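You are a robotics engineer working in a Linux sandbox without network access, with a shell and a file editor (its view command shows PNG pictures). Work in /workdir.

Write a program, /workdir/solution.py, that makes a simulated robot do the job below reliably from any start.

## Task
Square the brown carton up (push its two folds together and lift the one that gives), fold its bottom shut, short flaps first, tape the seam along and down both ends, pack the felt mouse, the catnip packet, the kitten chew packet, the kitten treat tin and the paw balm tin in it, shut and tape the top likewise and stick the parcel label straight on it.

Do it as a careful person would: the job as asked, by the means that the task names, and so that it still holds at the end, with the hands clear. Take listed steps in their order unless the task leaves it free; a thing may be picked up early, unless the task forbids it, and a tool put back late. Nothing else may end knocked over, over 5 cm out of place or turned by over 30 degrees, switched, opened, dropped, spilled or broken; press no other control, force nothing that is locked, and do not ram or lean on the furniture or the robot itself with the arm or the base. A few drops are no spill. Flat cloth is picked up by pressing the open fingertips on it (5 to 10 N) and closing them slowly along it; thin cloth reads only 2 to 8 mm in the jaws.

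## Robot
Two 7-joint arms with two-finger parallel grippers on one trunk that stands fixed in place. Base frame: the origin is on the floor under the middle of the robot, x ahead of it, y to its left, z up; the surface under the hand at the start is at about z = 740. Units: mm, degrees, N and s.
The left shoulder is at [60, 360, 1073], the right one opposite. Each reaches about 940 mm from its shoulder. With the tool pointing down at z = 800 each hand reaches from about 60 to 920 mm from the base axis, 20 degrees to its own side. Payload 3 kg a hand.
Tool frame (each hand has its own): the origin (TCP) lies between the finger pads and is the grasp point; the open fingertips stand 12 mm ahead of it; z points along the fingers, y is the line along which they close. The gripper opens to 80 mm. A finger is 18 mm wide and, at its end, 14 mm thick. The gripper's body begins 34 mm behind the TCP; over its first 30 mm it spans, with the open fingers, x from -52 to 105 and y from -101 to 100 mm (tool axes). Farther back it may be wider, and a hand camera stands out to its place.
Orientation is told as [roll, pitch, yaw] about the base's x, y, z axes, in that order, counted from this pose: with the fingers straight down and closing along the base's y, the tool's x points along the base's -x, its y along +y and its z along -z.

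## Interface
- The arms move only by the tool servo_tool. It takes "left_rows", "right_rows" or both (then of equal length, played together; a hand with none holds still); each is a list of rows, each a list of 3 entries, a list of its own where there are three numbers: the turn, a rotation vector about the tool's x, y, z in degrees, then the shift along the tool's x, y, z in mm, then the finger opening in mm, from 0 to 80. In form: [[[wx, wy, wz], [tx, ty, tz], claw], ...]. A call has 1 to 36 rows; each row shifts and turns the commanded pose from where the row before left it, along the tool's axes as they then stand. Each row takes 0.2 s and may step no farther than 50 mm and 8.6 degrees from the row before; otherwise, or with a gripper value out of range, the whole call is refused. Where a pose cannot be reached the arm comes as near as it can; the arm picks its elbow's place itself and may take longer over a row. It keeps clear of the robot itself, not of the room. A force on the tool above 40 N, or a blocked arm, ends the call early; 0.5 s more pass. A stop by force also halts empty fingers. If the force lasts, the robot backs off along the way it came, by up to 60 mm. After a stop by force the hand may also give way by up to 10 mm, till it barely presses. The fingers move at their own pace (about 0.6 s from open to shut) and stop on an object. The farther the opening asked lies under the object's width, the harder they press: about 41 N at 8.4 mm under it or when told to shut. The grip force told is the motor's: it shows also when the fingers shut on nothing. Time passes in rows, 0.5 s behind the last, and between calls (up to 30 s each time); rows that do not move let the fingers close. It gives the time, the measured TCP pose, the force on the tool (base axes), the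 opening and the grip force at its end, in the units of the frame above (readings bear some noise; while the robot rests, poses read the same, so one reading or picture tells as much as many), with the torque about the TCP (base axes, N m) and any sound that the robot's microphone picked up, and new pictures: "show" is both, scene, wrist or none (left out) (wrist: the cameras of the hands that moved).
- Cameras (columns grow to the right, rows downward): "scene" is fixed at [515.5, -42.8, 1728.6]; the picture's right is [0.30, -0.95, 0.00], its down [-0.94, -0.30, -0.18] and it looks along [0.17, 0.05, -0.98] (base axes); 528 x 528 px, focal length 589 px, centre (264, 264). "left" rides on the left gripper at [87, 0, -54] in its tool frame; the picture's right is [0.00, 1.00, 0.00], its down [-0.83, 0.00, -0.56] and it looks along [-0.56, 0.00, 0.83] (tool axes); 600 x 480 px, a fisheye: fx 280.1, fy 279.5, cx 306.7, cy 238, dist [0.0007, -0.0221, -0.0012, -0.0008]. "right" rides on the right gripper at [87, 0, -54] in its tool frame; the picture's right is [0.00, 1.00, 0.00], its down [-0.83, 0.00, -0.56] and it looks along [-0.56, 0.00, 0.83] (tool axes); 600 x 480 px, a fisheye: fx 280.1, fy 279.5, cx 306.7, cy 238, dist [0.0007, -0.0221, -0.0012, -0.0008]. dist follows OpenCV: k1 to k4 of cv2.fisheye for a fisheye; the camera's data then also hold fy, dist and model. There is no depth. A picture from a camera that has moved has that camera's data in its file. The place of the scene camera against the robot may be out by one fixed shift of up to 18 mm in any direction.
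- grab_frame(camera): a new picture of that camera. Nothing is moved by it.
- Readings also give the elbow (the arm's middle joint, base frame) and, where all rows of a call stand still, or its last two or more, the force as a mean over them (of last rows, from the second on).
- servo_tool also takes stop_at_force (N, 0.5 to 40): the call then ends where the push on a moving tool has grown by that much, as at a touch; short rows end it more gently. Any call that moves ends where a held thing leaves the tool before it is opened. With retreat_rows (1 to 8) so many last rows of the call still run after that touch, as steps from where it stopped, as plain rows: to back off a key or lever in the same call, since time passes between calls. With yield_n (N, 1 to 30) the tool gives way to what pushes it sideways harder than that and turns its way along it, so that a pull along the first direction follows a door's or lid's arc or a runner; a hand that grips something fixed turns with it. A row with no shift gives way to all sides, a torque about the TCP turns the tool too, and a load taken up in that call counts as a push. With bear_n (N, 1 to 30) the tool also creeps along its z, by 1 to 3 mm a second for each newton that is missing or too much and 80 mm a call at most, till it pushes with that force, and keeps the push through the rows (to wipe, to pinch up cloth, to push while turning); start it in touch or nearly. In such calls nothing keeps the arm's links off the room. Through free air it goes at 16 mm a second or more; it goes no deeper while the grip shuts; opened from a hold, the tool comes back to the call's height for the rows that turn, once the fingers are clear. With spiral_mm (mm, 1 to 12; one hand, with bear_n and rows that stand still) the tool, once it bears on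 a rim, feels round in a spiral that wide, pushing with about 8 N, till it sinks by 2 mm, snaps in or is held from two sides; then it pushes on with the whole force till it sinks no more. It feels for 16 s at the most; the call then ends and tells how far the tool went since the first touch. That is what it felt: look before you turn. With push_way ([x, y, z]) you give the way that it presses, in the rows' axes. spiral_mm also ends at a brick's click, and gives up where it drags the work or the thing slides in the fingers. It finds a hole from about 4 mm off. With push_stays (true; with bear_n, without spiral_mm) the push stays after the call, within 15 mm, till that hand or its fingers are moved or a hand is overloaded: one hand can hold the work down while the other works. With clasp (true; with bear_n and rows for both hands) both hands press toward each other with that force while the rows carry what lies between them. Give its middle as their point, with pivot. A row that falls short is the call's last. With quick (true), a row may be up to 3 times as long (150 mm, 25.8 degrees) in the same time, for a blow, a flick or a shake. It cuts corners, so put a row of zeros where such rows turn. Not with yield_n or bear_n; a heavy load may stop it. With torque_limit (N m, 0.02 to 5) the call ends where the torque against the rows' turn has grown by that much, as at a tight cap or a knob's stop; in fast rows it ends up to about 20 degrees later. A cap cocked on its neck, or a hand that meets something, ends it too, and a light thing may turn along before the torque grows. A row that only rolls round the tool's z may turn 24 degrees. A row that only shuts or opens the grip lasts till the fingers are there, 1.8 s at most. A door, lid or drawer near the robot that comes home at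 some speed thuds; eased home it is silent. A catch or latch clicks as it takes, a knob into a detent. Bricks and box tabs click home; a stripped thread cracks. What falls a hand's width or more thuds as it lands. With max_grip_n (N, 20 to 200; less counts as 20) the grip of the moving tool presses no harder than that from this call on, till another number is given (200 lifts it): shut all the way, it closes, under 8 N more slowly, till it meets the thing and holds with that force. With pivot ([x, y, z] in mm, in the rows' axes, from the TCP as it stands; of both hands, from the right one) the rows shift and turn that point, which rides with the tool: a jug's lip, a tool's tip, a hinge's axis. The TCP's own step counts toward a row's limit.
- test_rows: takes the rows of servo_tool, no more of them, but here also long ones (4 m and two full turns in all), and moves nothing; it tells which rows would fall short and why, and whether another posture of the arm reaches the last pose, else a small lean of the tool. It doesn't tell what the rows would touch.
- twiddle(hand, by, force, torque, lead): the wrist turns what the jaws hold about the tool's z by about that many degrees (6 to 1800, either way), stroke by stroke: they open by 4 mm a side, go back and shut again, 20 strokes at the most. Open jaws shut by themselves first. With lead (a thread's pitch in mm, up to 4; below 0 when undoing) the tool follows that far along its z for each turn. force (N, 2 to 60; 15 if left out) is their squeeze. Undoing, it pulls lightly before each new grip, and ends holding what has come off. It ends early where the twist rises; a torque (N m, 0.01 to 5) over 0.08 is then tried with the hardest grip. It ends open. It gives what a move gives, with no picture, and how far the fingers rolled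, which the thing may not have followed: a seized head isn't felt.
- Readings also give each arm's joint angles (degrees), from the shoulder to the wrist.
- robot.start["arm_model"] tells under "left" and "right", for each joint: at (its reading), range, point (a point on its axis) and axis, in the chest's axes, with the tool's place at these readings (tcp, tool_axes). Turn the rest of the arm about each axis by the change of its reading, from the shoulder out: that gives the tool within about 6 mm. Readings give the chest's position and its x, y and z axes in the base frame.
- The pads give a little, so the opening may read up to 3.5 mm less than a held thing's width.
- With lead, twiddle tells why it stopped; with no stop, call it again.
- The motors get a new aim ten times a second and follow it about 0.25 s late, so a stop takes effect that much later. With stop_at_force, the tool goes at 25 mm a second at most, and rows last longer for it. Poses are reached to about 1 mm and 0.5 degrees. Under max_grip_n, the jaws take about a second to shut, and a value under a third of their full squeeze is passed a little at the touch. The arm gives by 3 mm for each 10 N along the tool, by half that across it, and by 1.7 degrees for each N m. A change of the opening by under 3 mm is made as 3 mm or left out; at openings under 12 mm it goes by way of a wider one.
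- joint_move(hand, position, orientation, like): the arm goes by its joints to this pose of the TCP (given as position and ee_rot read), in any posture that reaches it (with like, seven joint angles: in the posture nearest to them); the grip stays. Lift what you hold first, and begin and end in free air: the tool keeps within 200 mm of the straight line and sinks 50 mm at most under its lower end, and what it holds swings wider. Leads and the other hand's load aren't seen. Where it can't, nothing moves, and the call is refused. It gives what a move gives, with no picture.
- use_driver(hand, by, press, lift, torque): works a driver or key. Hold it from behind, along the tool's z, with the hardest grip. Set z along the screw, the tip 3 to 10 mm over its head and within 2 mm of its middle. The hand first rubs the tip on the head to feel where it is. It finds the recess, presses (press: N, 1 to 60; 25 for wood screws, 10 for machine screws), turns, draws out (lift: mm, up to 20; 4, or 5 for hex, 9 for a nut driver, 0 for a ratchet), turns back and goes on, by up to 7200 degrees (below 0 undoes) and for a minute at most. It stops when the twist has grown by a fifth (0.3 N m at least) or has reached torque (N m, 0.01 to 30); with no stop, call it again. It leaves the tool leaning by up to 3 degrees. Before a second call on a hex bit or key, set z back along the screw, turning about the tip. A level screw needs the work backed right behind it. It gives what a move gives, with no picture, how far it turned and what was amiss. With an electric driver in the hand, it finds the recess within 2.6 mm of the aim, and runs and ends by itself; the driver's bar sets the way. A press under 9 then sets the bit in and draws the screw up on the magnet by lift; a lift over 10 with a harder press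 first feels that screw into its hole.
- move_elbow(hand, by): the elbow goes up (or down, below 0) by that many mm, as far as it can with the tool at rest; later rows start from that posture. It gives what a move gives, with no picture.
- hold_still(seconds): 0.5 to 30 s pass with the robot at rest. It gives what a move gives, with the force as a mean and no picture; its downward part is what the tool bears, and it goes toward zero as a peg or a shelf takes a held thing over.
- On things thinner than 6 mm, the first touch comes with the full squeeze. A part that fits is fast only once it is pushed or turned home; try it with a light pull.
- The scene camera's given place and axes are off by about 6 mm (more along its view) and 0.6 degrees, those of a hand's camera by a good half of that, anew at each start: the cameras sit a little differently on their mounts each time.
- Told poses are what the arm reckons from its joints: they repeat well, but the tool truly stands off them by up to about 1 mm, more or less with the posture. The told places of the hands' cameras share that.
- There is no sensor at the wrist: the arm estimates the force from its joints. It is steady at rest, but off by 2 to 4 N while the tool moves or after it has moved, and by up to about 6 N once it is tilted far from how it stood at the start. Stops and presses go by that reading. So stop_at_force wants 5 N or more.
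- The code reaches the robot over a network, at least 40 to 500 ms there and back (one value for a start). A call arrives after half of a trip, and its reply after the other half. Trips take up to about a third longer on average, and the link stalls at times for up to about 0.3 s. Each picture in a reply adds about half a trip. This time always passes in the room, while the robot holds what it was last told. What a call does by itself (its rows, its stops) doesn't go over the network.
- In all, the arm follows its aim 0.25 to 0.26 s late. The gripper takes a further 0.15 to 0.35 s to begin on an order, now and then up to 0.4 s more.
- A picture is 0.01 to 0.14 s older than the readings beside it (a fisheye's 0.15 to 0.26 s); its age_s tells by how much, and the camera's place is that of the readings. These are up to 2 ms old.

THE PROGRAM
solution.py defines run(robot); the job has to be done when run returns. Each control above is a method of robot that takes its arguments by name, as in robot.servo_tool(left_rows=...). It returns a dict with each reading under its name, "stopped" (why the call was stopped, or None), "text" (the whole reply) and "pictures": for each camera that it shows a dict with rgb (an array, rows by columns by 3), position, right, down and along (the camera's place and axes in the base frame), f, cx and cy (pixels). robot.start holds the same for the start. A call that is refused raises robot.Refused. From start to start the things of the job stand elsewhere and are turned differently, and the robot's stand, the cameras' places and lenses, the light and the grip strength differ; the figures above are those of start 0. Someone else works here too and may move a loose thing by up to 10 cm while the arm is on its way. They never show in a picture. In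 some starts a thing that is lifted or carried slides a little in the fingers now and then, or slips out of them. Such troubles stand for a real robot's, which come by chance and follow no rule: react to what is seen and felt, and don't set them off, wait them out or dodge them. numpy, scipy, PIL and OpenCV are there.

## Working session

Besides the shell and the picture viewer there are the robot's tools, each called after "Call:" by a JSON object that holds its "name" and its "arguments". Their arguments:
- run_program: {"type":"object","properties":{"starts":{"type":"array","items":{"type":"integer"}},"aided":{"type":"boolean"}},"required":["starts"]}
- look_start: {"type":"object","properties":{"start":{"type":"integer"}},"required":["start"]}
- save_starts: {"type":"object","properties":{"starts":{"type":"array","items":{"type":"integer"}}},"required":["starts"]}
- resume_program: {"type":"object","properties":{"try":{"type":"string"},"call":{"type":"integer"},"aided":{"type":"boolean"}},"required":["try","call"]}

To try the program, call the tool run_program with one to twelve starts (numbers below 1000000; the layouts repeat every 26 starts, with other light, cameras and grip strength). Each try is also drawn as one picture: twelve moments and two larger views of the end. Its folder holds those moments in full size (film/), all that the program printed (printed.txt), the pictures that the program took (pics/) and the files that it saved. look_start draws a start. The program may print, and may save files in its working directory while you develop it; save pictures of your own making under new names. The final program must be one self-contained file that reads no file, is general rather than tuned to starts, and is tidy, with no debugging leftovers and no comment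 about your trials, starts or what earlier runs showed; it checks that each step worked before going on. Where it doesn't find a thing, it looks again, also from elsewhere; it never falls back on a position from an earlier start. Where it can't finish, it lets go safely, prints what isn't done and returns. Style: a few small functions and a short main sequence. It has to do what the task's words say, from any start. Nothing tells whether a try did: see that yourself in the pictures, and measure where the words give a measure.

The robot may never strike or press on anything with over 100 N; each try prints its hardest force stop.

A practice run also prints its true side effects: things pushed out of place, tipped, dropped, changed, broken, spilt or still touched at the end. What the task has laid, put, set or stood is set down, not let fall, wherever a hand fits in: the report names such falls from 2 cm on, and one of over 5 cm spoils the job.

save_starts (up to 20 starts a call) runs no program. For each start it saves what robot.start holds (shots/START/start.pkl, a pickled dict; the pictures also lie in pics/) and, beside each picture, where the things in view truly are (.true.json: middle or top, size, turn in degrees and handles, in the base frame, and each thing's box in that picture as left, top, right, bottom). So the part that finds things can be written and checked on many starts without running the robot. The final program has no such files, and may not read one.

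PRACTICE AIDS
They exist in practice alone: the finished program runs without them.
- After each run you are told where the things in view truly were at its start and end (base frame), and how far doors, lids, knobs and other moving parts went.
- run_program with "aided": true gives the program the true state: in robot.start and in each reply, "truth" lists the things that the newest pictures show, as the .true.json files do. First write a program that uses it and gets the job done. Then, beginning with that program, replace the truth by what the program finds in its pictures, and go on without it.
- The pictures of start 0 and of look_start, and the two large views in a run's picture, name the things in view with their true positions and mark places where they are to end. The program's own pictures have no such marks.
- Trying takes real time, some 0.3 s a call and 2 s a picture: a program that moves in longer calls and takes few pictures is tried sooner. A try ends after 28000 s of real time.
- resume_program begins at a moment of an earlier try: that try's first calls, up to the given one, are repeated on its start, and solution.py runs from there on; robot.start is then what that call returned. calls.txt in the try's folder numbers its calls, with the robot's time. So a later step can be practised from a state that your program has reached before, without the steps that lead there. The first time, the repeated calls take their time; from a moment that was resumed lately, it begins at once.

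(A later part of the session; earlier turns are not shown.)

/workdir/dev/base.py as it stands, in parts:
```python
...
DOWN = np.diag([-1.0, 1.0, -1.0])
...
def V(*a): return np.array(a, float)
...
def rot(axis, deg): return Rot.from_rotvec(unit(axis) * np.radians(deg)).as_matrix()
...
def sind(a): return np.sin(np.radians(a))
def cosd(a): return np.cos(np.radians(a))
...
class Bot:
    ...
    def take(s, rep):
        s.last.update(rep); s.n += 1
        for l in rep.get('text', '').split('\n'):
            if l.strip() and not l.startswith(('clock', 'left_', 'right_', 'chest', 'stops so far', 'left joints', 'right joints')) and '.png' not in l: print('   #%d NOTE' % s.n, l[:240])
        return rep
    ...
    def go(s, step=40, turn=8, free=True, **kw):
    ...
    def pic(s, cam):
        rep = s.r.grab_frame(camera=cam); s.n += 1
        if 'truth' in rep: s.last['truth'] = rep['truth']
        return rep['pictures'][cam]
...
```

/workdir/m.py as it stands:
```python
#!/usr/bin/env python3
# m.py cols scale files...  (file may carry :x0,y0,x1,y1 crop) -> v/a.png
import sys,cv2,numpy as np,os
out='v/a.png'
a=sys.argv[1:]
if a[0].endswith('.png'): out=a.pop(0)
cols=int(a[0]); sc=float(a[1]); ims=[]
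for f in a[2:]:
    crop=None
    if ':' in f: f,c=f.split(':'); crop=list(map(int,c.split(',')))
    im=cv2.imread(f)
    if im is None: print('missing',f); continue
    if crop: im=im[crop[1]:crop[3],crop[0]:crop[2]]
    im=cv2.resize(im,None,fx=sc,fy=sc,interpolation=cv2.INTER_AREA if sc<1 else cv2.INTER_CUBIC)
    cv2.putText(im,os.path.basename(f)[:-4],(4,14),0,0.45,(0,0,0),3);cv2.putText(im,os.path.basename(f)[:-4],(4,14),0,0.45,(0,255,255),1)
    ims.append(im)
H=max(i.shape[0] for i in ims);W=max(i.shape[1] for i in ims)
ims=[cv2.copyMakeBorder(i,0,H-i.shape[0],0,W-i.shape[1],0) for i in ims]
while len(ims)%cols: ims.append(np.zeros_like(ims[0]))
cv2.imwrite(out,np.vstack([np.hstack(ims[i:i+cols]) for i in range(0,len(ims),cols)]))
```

View /workdir/start0/pics/000_scene.png

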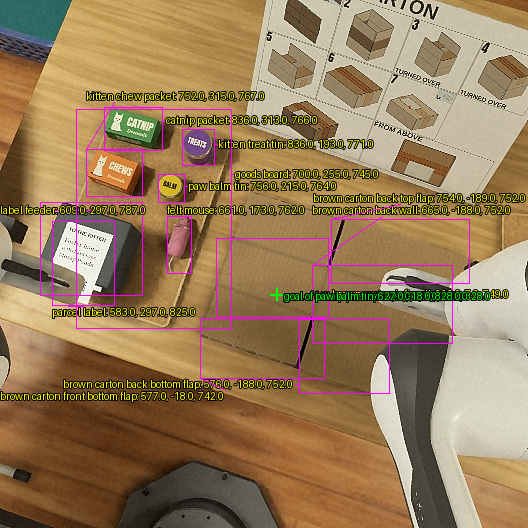

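View /workdir/runs/023_start104/film.png

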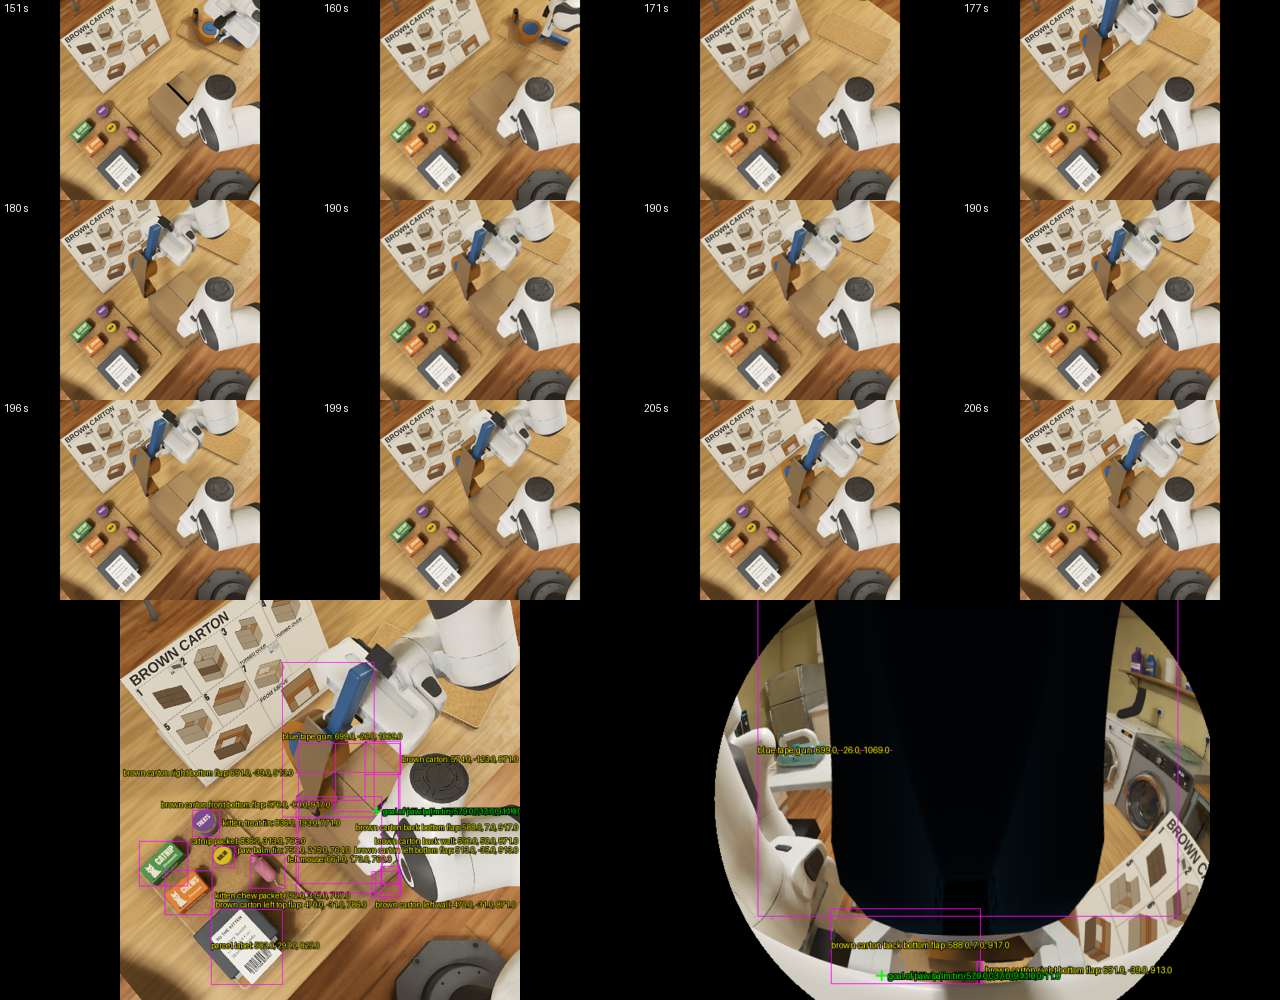

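```bash
cd /workdir && ./m.py 3 0.9 runs/003_start0/pics/00[1-9]_right.png runs/023_start104/pics/095_right.png; cat runs/023_start104/printed.txt | cut -c1-260 | head -70
```

```text
hold #1 t=153.6
    l p[516.6 -30.7 931. ] r[ 0.  -0.3 -3.2] F[-5.   1.9 18.5] M[0.17, 0.14, 0.19] w48.7 g0 q[ 66.  21. -26. 115.  12.  46.  29.]
 TRUE BBF:90 BW:92 C[574, -123, 871] y-3 t90 FBF:90 FTF:3 LBF:90 LTF:0 LW:88 RBF:90
    box [582.  -36.5 871. ] -3.0 [87.7]
 TRUE BBF:90 BW:92 C[574, -123, 871] y-3 t90 FBF:90 FTF:3 LBF:90 LTF:0 LW:88 RBF:90
grip #7 t=165.5
    r p[ 700.9 -480.   779.1] r[ 0.   0.1 15.8] F[-2.2 -0.8  4.7] M[0.18, 0.15, -0.03] w22.0 g21 q[-11.  42.   1. 102.  -1.  36. -26.]
lift #8 t=167.6
    r p[ 701.  -479.2  837.8] r[-0.3  0.2 15.8] F[ 0.1 -0.8 -3. ] M[-0.14, 0.02, -0.18] w22.0 g21 q[-11.  36.   1. 104.  -1.  41. -26.]
 TRUE BBF:90 BW:92 C[574, -123, 871] y-3 t90 FBF:90 G[739, -451, 823] y16 t18 LBF:90 LW:88 RBF:90
ready #11 t=176.4
    r p[ 784.8  -48.7 1164.4] r[83.6 89.7 -9.4] F[ 0.2  2.6 -4.1] M[-0.39, 0.01, 0.06] w22.0 g21 q[-7. 40. 25. 76. 82. 69. 66.]
 TRUE BBF:90 BW:92 C[574, -123, 871] y-3 t90 FBF:90 G[803, -34, 1120] y86 t108 LBF:90 LTF:0 LW:88 RBF:90
beside #14 t=179.8
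    r p[ 771.3  -46.3 1050.6] r[-88.8  85.2 178. ] F[ 0.2  0.8 -2.8] M[-0.43, -0.04, 0.12] w22.0 g21 q[-7. 45. 25. 82. 83. 68. 60.]
 TRUE BBF:90 BW:92 C[574, -123, 871] y-3 t90 FBF:90 G[786, -32, 1004] y101 t108 LBF:90 LTF:0 LW:88 RBF:90
press0 #18 t=185 l[516.8 -31.1 930.9] F[-5.5  1.1 18.4] r[ 757.1  -45.6 1050.4] F[ 1.7  1.2 -2.8]
press3 #20 t=187 l[516.8 -31.1 930.9] F[-5.6  1.  18.4] r[ 754.7  -46.1 1050.4] F[ 1.3  1.5 -2.4]
press6 #22 t=190 l[516.8 -31.1 930.9] F[-5.6  0.9 18.6] r[ 752.1  -45.5 1050.4] F[ 2.6  1.7 -2.4]
pressed #22 t=189.7
    r p[ 752.1  -45.5 1050.4] r[-91.5  85.9 174.8] F[ 2.6  1.7 -2.4] M[-0.37, -0.51, -0.29] w22.3 g21 q[-9. 42. 26. 88. 86. 68. 56.]
 TRUE BBF:90 BW:92 C[574, -123, 871] y-3 t90 FBF:90 G[768, -31, 1005] y96 t108 LBF:90 LTF:0 LW:88 RBF:90
up-35 #25 t=192.4
    r p[ 751.9  -45.1 1065.3] r[-89.4  85.8 176.9] F[ 3.7  0.  -3. ] M[-0.43, -0.55, -0.14] w22.3 g21 q[-9. 40. 26. 88. 85. 68. 58.]
up-20 #26 t=193.9
    r p[ 752.1  -45.6 1080.5] r[-90.1  85.7 176.3] F[ 2.2  1.  -3.2] M[-0.49, -0.39, -0.32] w22.3 g21 q[-9. 39. 26. 88. 85. 68. 59.]
up-5 #27 t=195.5
    r p[ 752.3  -45.3 1094.9] r[-89.8  85.6 176.8] F[ 1.5  0.6 -4.8] M[-0.24, -0.41, -0.19] w22.3 g21 q[-9. 38. 27. 88. 85. 68. 60.]
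up #27 t=195.5
    r p[ 752.3  -45.3 1094.9] r[-89.8  85.6 176.8] F[ 1.5  0.6 -4.8] M[-0.24, -0.41, -0.19] w22.3 g21 q[-9. 38. 27. 88. 85. 68. 60.]
 TRUE BBF:90 BW:92 C[574, -123, 871] y-3 t90 FBF:90 G[768, -31, 1049] y96 t108 LBF:90 LTF:0 LW:88 RBF:90
corner #30 t=198.9
    r p[ 728.   -44.  1113.8] r[141.8  89.6  48.8] F[2.  0.9 0.1] M[-0.14, -0.28, -0.11] w22.0 g21 q[-11.  33.  28.  93.  87.  69.  55.]
 TRUE BBF:90 BW:92 C[574, -123, 871] y-3 t90 FBF:90 G[747, -30, 1069] y84 t108 LBF:90 LTF:0 LW:88 RBF:90
top95 #33 t=201.9
    r p[ 710.8  -43.  1113.7] r[-136.7   89.1  130.5] F[0.  2.8 2.7] M[-0.03, 0.14, -0.05] w22.0 g20 q[-12.  30.  29.  97.  89.  69.  54.]
top80 #34 t=203.4
    r p[ 695.5  -42.2 1113.9] r[-139.1   89.2  128. ] F[0.8 0.5 2.2] M[0.09, 0.07, 0.06] w22.0 g21 q[-12.  28.  29. 101.  90.  69.  53.]
top65 #35 t=204.9
    r p[ 681.   -41.6 1113.5] r[-141.2   89.2  125.9] F[1.9 1.3 5.4] M[-0.08, 0.19, 0.06] w22.0 g21 q[-13.  26.  30. 104.  91.  70.  52.]
top #35 t=204.9
    r p[ 681.   -41.6 1113.5] r[-141.2   89.2  125.9] F[1.9 1.3 5.4] M[-0.08, 0.19, 0.06] w22.0 g21 q[-13.  26.  30. 104.  91.  70.  52.]
 TRUE BBF:90 BW:92 C[574, -123, 871] y-3 t90 FBF:90 G[699, -26, 1069] y89 t109 LBF:90 LTF:0 LW:88 RBF:90
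```

View /workdir/v/a.png

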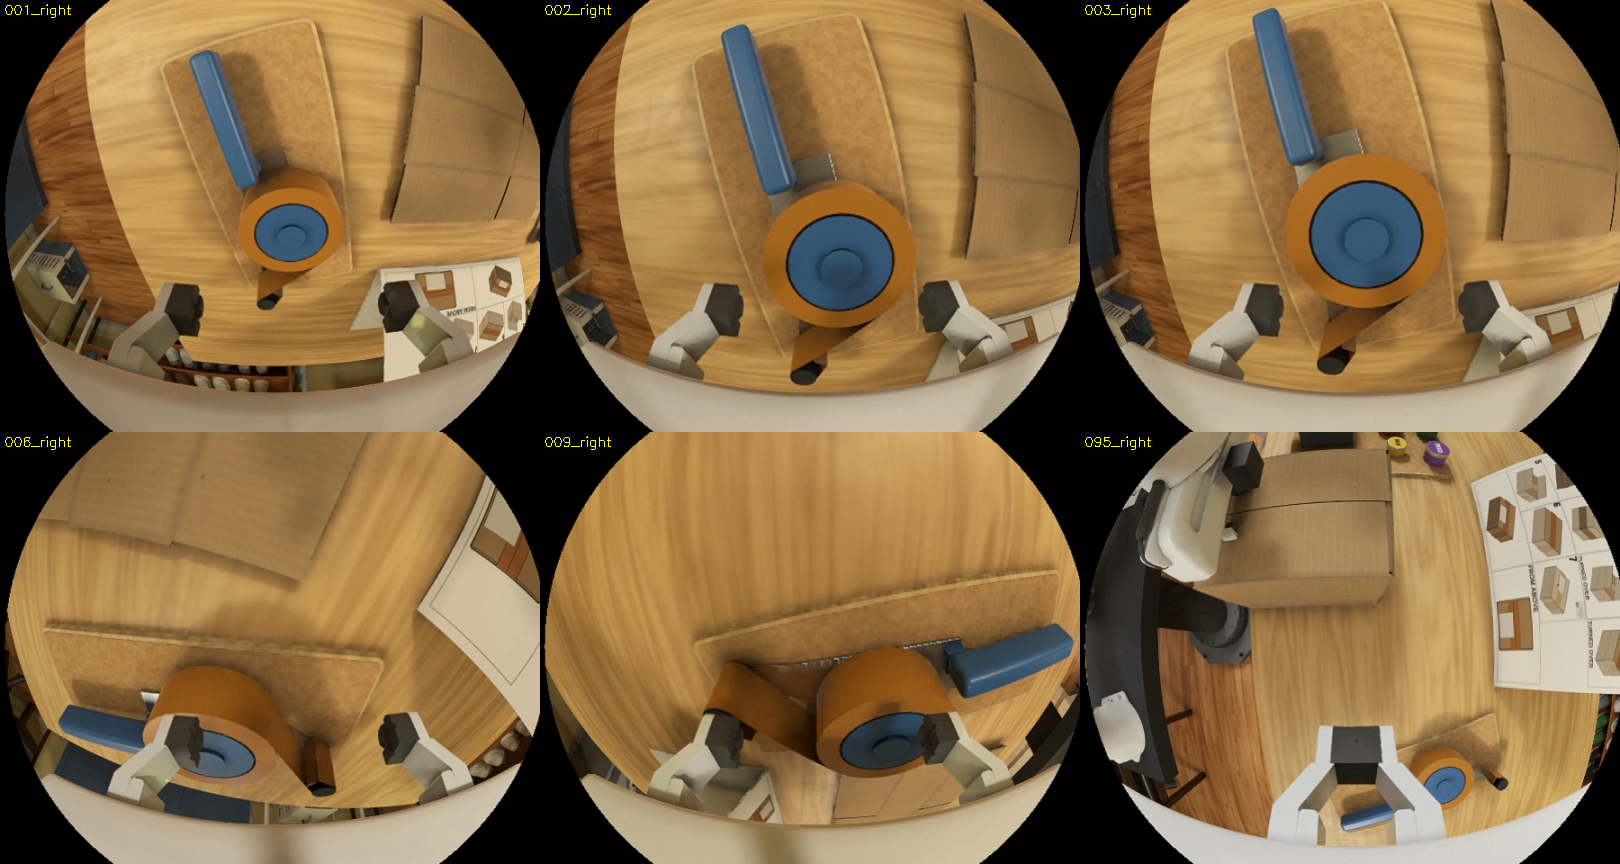

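```bash
cd /workdir && cat tab.py && python3 tab.py | cut -c1-220; grep -h "g[0-9][0-9] " runs/*/printed.txt | sed 's/.* w/w/' | cut -d' ' -f1,2 | sort | uniq -c | sort -rn | head
```

```text
import json,pickle,numpy as np
for i in range(26):
    T={}
    for c in ['scene','right','left']:
        for e in json.load(open(f'shots/{i}/pics/000_{c}.true.json'))['things']: T[e['name']]=e
    s=pickle.load(open(f'shots/{i}/start.pkl','rb'))
    def f(n):
        e=T.get(n)
        if not e: return '   -   '
        return '%4d %4d %3d y%4d'%(*e['centre'],e['yaw'])
    print(i,'cart',f('brown carton'),'| gun',f('blue tape gun'),'| feed',f('label feeder'),'| mouse',f('felt mouse'),'| cam',np.round(s['pictures']['scene']['position']))
print()
for i in range(26):
    T={}
    for c in ['scene','right','left']:
        for e in json.load(open(f'shots/{i}/pics/000_{c}.true.json'))['things']: T[e['name']]=e
    s=pickle.load(open(f'shots/{i}/start.pkl','rb'))
    def f(n):
        e=T.get(n)
        if not e: return '   -   '
        return '%4d %4d y%4d'%(*e['centre'][:2],e['yaw'])
    print(i,'board',f('goods board'),'| cat',f('catnip packet'),'| chew',f('kitten chew packet'),'| treat',f('kitten treat tin'),'| balm',f('paw balm tin'),np.round(s['left_position']),np.round(s['right_position']),s['left_ee_rot'],s['chest position'])
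0 cart  666  -18 742 y -90 | gun  740 -451 779 y  16 | feed  609  297 787 y -90 | mouse  661  173 762 y   0 | cam [ 516.  -43. 1729.]
1 cart  667   25 742 y-110 | gun  687 -361 779 y   4 | feed  609  347 787 y -90 | mouse  661  223 762 y   0 | cam [ 596. 1033. 1574.]
2 cart  713  -43 742 y-108 | gun    -    | feed  613  251 787 y -91 | mouse  664  127 762 y  -1 | cam [ -90. -704. 1471.]
3 cart  673  -16 742 y -83 | gun    -    | feed  609  297 787 y -90 | mouse  661  173 762 y   0 | cam [ 588. -638. 1395.]
4 cart  627  -23 742 y -56 | gun    -    | feed  609  297 787 y -90 | mouse  661  173 762 y   0 | cam [ 167.  589. 1322.]
5 cart  714  -48 742 y -81 | gun    -    | feed    -    | mouse  717  126 762 y   0 | cam [ 354.  904. 1567.]
6 cart  720    2 742 y-105 | gun  653 -383 779 y   3 | feed  609  297 787 y -90 | mouse  661  173 762 y   0 | cam [ 652.  709. 1437.]
7 cart  706   19 742 y -95 | gun    -    | feed  609  347 787 y -90 | mouse  661  223 762 y   0 | cam [ 394.  986. 1608.]
8 cart  739   27 742 y-111 | gun    -    | feed  659  347 787 y -90 | mouse  711  223 762 y   0 | cam [ 560.  525. 1579.]
9 cart  729   42 742 y-104 | gun    -    | feed  659  347 787 y -90 | mouse  711  223 762 y   0 | cam [ 470.  475. 1594.]
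10 cart  628  -12 742 y-102 | gun    -    | feed  609  297 787 y -90 | mouse  661  173 762 y   0 | cam [ 363. -887. 1634.]
11 cart  705  -51 742 y-102 | gun    -    | feed  609  247 787 y -90 | mouse  661  123 762 y   0 | cam [ 756. -626. 1461.]
12 cart  636  -48 742 y-108 | gun    -    | feed  609  247 787 y -90 | mouse  661  123 762 y   0 | cam [ 518. -709. 1348.]
13 cart  694 -104 742 y -99 | gun    -    | feed  615  252 787 y -90 | mouse  667  128 762 y   0 | cam [ 694.  499. 1566.]
14 cart  632  -19 742 y -75 | gun    -    | feed  609  297 787 y -90 | mouse  661  173 762 y   0 | cam [ 494. -666. 1353.]
15 cart  639  -89 742 y -78 | gun    -    | feed  609  247 787 y -90 | mouse  661  123 762 y   0 | cam [ 488.  493. 1556.]
16 cart    -    | gun    -    | feed    -    | mouse  711  123 762 y   0 | cam [ 554. -742. 1411.]
17 cart  705  -65 742 y-100 | gun    -    | feed  659  247 787 y -90 | mouse  711  123 762 y   0 | cam [ 611.  570. 1477.]
18 cart  647  -37 742 y -98 | gun    -    | feed  609  297 787 y -90 | mouse  661  173 762 y   0 | cam [ 432. -625. 1385.]
19 cart  632  -19 742 y -83 | gun    -    | feed  609  297 787 y -90 | mouse  661  173 762 y   0 | cam [ 259. -585. 1310.]
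20 cart  668  -23 742 y -90 | gun    -    | feed  609  297 787 y -90 | mouse  661  173 762 y   0 | cam [ 679.  588. 1504.]
21 cart  655  -10 742 y-113 | gun    -    | feed  615  299 787 y -90 | mouse  667  175 762 y   0 | cam [ 571. -670. 1366.]
22 cart  678  -39 742 y -86 | gun    -    | feed  659  247 787 y -90 | mouse  711  123 762 y   0 | cam [ 428. -721. 1376.]
23 cart  630    5 742 y -78 | gun    -    | feed  609  297 787 y -90 | mouse  661  173 762 y   0 | cam [ 224. -535. 1438.]
24 cart  675   -8 742 y -88 | gun    -    | feed  609  297 787 y -90 | mouse  661  173 762 y   0 | cam [ 393. -655. 1356.]
25 cart  636   -2 742 y-100 | gun    -    | feed  609  297 787 y -90 | mouse  661  173 762 y   0 | cam [ 276.  398. 1609.]

0 board  700  255 y -90 | cat  836  313 y -88 | chew  752  315 y -93 | treat  836  193 y -90 | balm  756  215 y -90 [ 534.  293. 1017.] [ 644. -230. 1010.] [0.0, 0.0, 0.1] [-0.1, -0.0, 1072.9]
1 board    -    | cat  836  363 y -88 | chew  752  365 y -93 | treat  836  243 y -90 | balm  756  265 y -90 [ 450.  324. 1061.] [ 576. -144. 1071.] [0.0, 0.0, 0.1] [-0.0, 0.1, 1073.0]
2 board    -    | cat  841  265 y -89 | chew  757  268 y -94 | treat  839  145 y -91 | balm  760  168 y -91 [ 568.  319. 1028.] [ 609. -190. 1016.] [0.0, 0.0, 0.0] [-0.1, -0.1, 1073.0]
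3 board    -    | cat  836  313 y -88 | chew  752  315 y -93 | treat  836  193 y -90 | balm  756  215 y -90 [ 501.  326. 1081.] [ 478.  -79. 1000.] [0.0, -0.1, 0.0] [0.1, -0.1, 1072.9]
4 board  700  255 y -90 | cat  836  313 y -88 | chew  752  315 y -93 | treat  836  193 y -90 | balm  756  215 y -90 [ 618.  322. 1050.] [ 496. -167. 1059.] [0.0, 0.0, 0.0] [0.0, -0.3, 1073.1]
5 board    -    | cat  892  266 y -88 | chew  808  268 y -93 | treat  892  146 y -90 | balm  812  168 y -90 [ 340.  673. 1001.] [ 614. -149. 1089.] [0.0, 0.0, 0.1] [-0.1, 0.0, 1073.1]
6 board  700  255 y -90 | cat  836  313 y -88 | chew  752  315 y -93 | treat  836  193 y -90 | balm  756  215 y -90 [ 438.  334. 1024.] [ 656. -222. 1085.] [0.0, 0.0, -0.1] [0.0, 0.2, 1073.3]
7 board    -    | cat  836  363 y -88 | chew  752  365 y -93 | treat  836  243 y -90 | balm  756  265 y -90 [ 442.  354. 1074.] [ 588. -102. 1034.] [0.0, 0.0, 0.0] [0.0, -0.1, 1073.1]
8 board  750  305 y -90 | cat  886  363 y -88 | chew  802  365 y -93 | treat  886  243 y -90 | balm  806  265 y -90 [ 529.  320. 1035.] [ 647. -185. 1083.] [0.0, 0.1, 0.0] [-0.1, 0.1, 1072.9]
9 board    -    | cat  886  363 y -88 | chew  802  365 y -93 | treat  886  243 y -90 | balm  806  265 y -90 [ 487.  352. 1077.] [ 590. -100. 1058.] [0.0, 0.0, 0.0] [0.1, -0.1, 1073.1]
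10 board  700  255 y -90 | cat  836  313 y -88 | chew  752  315 y -93 | treat  836  193 y -90 | balm  756  215 y -90 [ 548.  286. 1007.] [ 679. -146. 1035.] [0.0, 0.0, 0.0] [0.0, 0.0, 1073.1]
11 board    -    | cat  836  263 y -88 | chew  752  265 y -93 | treat  836  143 y -90 | balm  756  165 y -90 [ 581.  387. 1054.] [ 550. -184. 1018.] [0.0, 0.0, 0.0] [0.0, -0.1, 1073.0]
12 board    -    | cat  836  263 y -88 | chew  752  265 y -93 | treat  836  143 y -90 | balm  756  165 y -90 [ 609.  264. 1019.] [ 606. -131.  987.] [0.0, 0.1, 0.1] [0.0, -0.1, 1072.8]
13 board  706  210 y -90 | cat  842  268 y -88 | chew  758  270 y -93 | treat  842  148 y -90 | balm  762  170 y -90 [ 571.  307. 1094.] [ 512. -218. 1030.] [0.0, 0.0, 0.0] [-0.1, -0.1, 1072.9]
14 board  700  255 y -90 | cat  836  313 y -88 | chew  752  315 y -93 | treat  836  193 y -90 | balm  756  215 y -90 [ 560.  367. 1045.] [ 566. -150. 1071.] [0.1, 0.0, -0.1] [-0.1, 0.1, 1072.9]
15 board  700  205 y -90 | cat  836  263 y -88 | chew  752  265 y -93 | treat  836  143 y -90 | balm  756  165 y -90 [ 494.  282. 1027.] [ 609. -282. 1061.] [0.0, 0.0, -0.1] [-0.1, 0.1, 1073.1]
16 board    -    | cat  886  263 y -88 | chew  802  265 y -93 | treat  886  143 y -90 | balm  806  165 y -90 [ 341.  673. 1044.] [ 512. -181. 1037.] [0.0, 0.0, -0.1] [0.1, -0.2, 1073.0]
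17 board  750  205 y -90 | cat  886  263 y -88 | chew  802  265 y -93 | treat  886  143 y -90 | balm  806  165 y -90 [ 507.  214. 1074.] [ 478. -198.  998.] [0.1, 0.0, -0.1] [-0.2, 0.0, 1073.1]
18 board    -    | cat  836  313 y -88 | chew  752  315 y -93 | treat  836  193 y -90 | balm  756  215 y -90 [ 519.  331. 1082.] [ 642. -130. 1084.] [0.0, 0.0, 0.0] [-0.1, -0.1, 1072.9]
19 board  700  255 y -90 | cat  836  313 y -88 | chew  752  315 y -93 | treat  836  193 y -90 | balm  756  215 y -90 [ 524.  306. 1028.] [ 479.  -75. 1047.] [0.0, 0.0, -0.4] [-0.1, -0.0, 1072.9]
20 board  700  255 y -90 | cat  836  313 y -88 | chew  752  315 y -93 | treat  836  193 y -90 | balm  756  215 y -90 [ 524.  292. 1057.] [ 518. -132.  993.] [0.0, 0.1, 0.0] [-0.1, 0.1, 1073.0]
21 board  706  257 y -90 | cat  842  315 y -88 | chew  758  317 y -93 | treat  842  195 y -90 | balm  762  217 y -90 [580. 331. 994.] [ 661. -215. 1018.] [0.0, 0.0, 0.0] [0.1, -0.2, 1073.0]
22 board    -    | cat  886  263 y -88 | chew  802  265 y -93 | treat  886  143 y -90 | balm  806  165 y -90 [ 510.  266. 1068.] [ 556. -224. 1087.] [0.0, -0.1, 0.0] [0.1, 0.1, 1072.8]
23 board  700  255 y -90 | cat  836  313 y -88 | chew  752  315 y -93 | treat  836  193 y -90 | balm  756  215 y -90 [502. 394. 987.] [ 614. -183. 1078.] [0.0, 0.0, 0.0] [0.0, 0.3, 1072.8]
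24 board    -    | cat  836  313 y -88 | chew  752  315 y -93 | treat  836  193 y -90 | balm  756  215 y -90 [ 458.  312. 1065.] [ 545. -143. 1019.] [-0.1, 0.1, 0.1] [-0.0, 0.0, 1073.1]
25 board    -    | cat  836  313 y -88 | chew  752  315 y -93 | treat  836  193 y -90 | balm  756  215 y -90 [ 413.  308. 1038.] [ 559. -150. 1046.] [0.0, -0.1, -0.1] [0.0, -0.1, 1073.0]
     10 w3.4 g21
      8 w22.0 g21
      5 w22.3 g21
      3 w0.0 g17
      1 w22.0 g20
      1 w0.0 g16
```

```bash
cd /workdir && cat > dev/vis.py <<'EOF'
def cam_axes(c):
    u, _, vt = np.linalg.svd(np.array([c['right'], c['down'], c['along']], float)); return u @ vt
def project(c, P):
    q = (np.asarray(P, float) - V(*c['position'])) @ cam_axes(c).T
    x, y, z = q[..., 0], q[..., 1], q[..., 2]
    if c.get('model') == 'fisheye':
        r = np.hypot(x, y) + 1e-9; t = np.arctan2(r, z); k = c['dist']
        s = np.where(t < 1.4, t * (1 + k[0] * t**2 + k[1] * t**4 + k[2] * t**6 + k[3] * t**8) / r, 1e3)
    else: s = 1 / np.maximum(z, 1e-3)
    return np.stack([c['cx'] + c['f'] * x * s, c['cy'] + c.get('fy', c['f']) * y * s], -1)
def top_view(c, o, half, res=1.0):
    """rows along +x, columns along +y"""
    gx, gy = [np.arange(-h, h + 1e-6, res) for h in half]
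    P = np.stack(np.broadcast_arrays(o[0] + gx[:, None], o[1] + gy[None, :], o[2]), -1)
    uv = project(c, P).astype(np.float32)
    return cv2.remap(np.ascontiguousarray(c['rgb']), uv[..., 0], uv[..., 1], cv2.INTER_LINEAR), P
def find_gun(c, near):
    out = {}
    for name, z in (('hub', 806), ('handle', 786)):
        im, P = top_view(c, (*near, z), (260, 200)); f = im.astype(float)
        m = ((f[..., 2] > 1.25 * f[..., 0] + 6) & (f[..., 2] > f[..., 1])).astype(np.uint8)
        m = cv2.morphologyEx(cv2.morphologyEx(m, cv2.MORPH_CLOSE, np.ones((5, 5))), cv2.MORPH_OPEN, np.ones((9, 9)))
        for k in cv2.findContours(m, cv2.RETR_EXTERNAL, cv2.CHAIN_APPROX_NONE)[0]:
            (cy, cx), wh, a = cv2.minAreaRect(k); lo, hi = sorted(wh)
            if name == 'hub' and 60 < lo and hi < 90 or name == 'handle' and 14 < lo < 50 and 100 < hi < 160:
                a = a + (0 if wh[0] > wh[1] else 90); out[name] = (P[0, 0] + V(cx, cy, 0), V(sind(a), cosd(a), 0), lo, hi)
    if len(out) < 2: return None
    h, u = out['handle'][:2]; d = out['hub'][0] - h; u = u * np.sign(u @ d)
    return out['hub'][0], u, h, out
EOF
cat > t1.py <<'EOF'
exec(open('dev/base.py').read()); exec(open('dev/vis.py').read())
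from vis import load
for f in ('001','002','003'):
    c=load('runs/003_start0/pics/%s_right.png'%f); r=find_gun(c,(700,-400))
    if r: hub,u,h,o=r; v=np.cross(Z,u); print(f,c['position'],hub,np.degrees(np.arctan2(u[1],u[0])),h,(hub-h)@u,(hub-h)@v,o['hub'][2:],o['handle'][2:])
u=rot(Z,16)@X; v=np.cross(Z,u); roller=V(740,-451,779)+141.5*u-50.5*v; print(roller-105*u+58*v, roller-235*u+33.5*v)
EOF
python3 t1.py
```

```text
001 [613.2, -438.5, 1004.4] [ 773.5 -423.   806. ] 15.945396423339847 [ 663.2 -482.8  786. ] 122.52562957808118 27.19738530477473 (70.0, 71.0) (23.076574325561523, 133.92654418945312)
002 [696.5, -439.4, 960.8] [ 772.5 -423.5  806. ] 15.802513122558592 [ 659.8 -484.6  786. ] 125.05955136299215 28.14906431554514 (71.0, 71.0) (21.513477325439453, 134.47283935546875)
003 [721.3, -428.3, 959.1] [ 771.5 -423.   806. ] 15.708641052246096 [ 659.1 -483.9  786. ] 124.67834526323297 28.157540330042643 (69.0, 70.0) (21.26856803894043, 133.23690795898438)
[ 773.  -433.7  779. ] [ 654.8 -493.1  779. ]
```

```bash
cd /workdir && cat > dev/e1.py <<'EOF'
def run(robot):
    b = Bot(robot)
    b.go(left=(None, None, 0), right=(None, None, 0)); b.take(robot.hold_still(seconds=0.5))
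    print('GRIP', b.last['left_grip_force'], b.last['right_grip_force'], b.last['left_width'], b.last['right_width'])
    b.claw = {'left': 80, 'right': 80}
    L, Rr = V(680, 220, 980), V(680, -330, 980)
    for yaw, tilt, dz in ((0, 0, 0), (60, 0, -20), (-60, 0, -20), (0, 32, 20)):
        Q = rot(Z, yaw) @ rot(Y, tilt) @ DOWN; Ql = rot(Z, -yaw) @ rot(Y, tilt) @ DOWN
        d = Z * dz + X * tilt * 1.0
        b.go(left=(L + d, Ql), right=(Rr + d, Q), step=45, turn=8.5); b.pic('left'); b.pic('right')
        for e in b.last.get('truth', []):
            if 'gun' in e['name']: print(e['name'], e['centre'], e['yaw'])
EOF
cat dev/base.py dev/e1.py > solution.py
```

```text
(no output)
```

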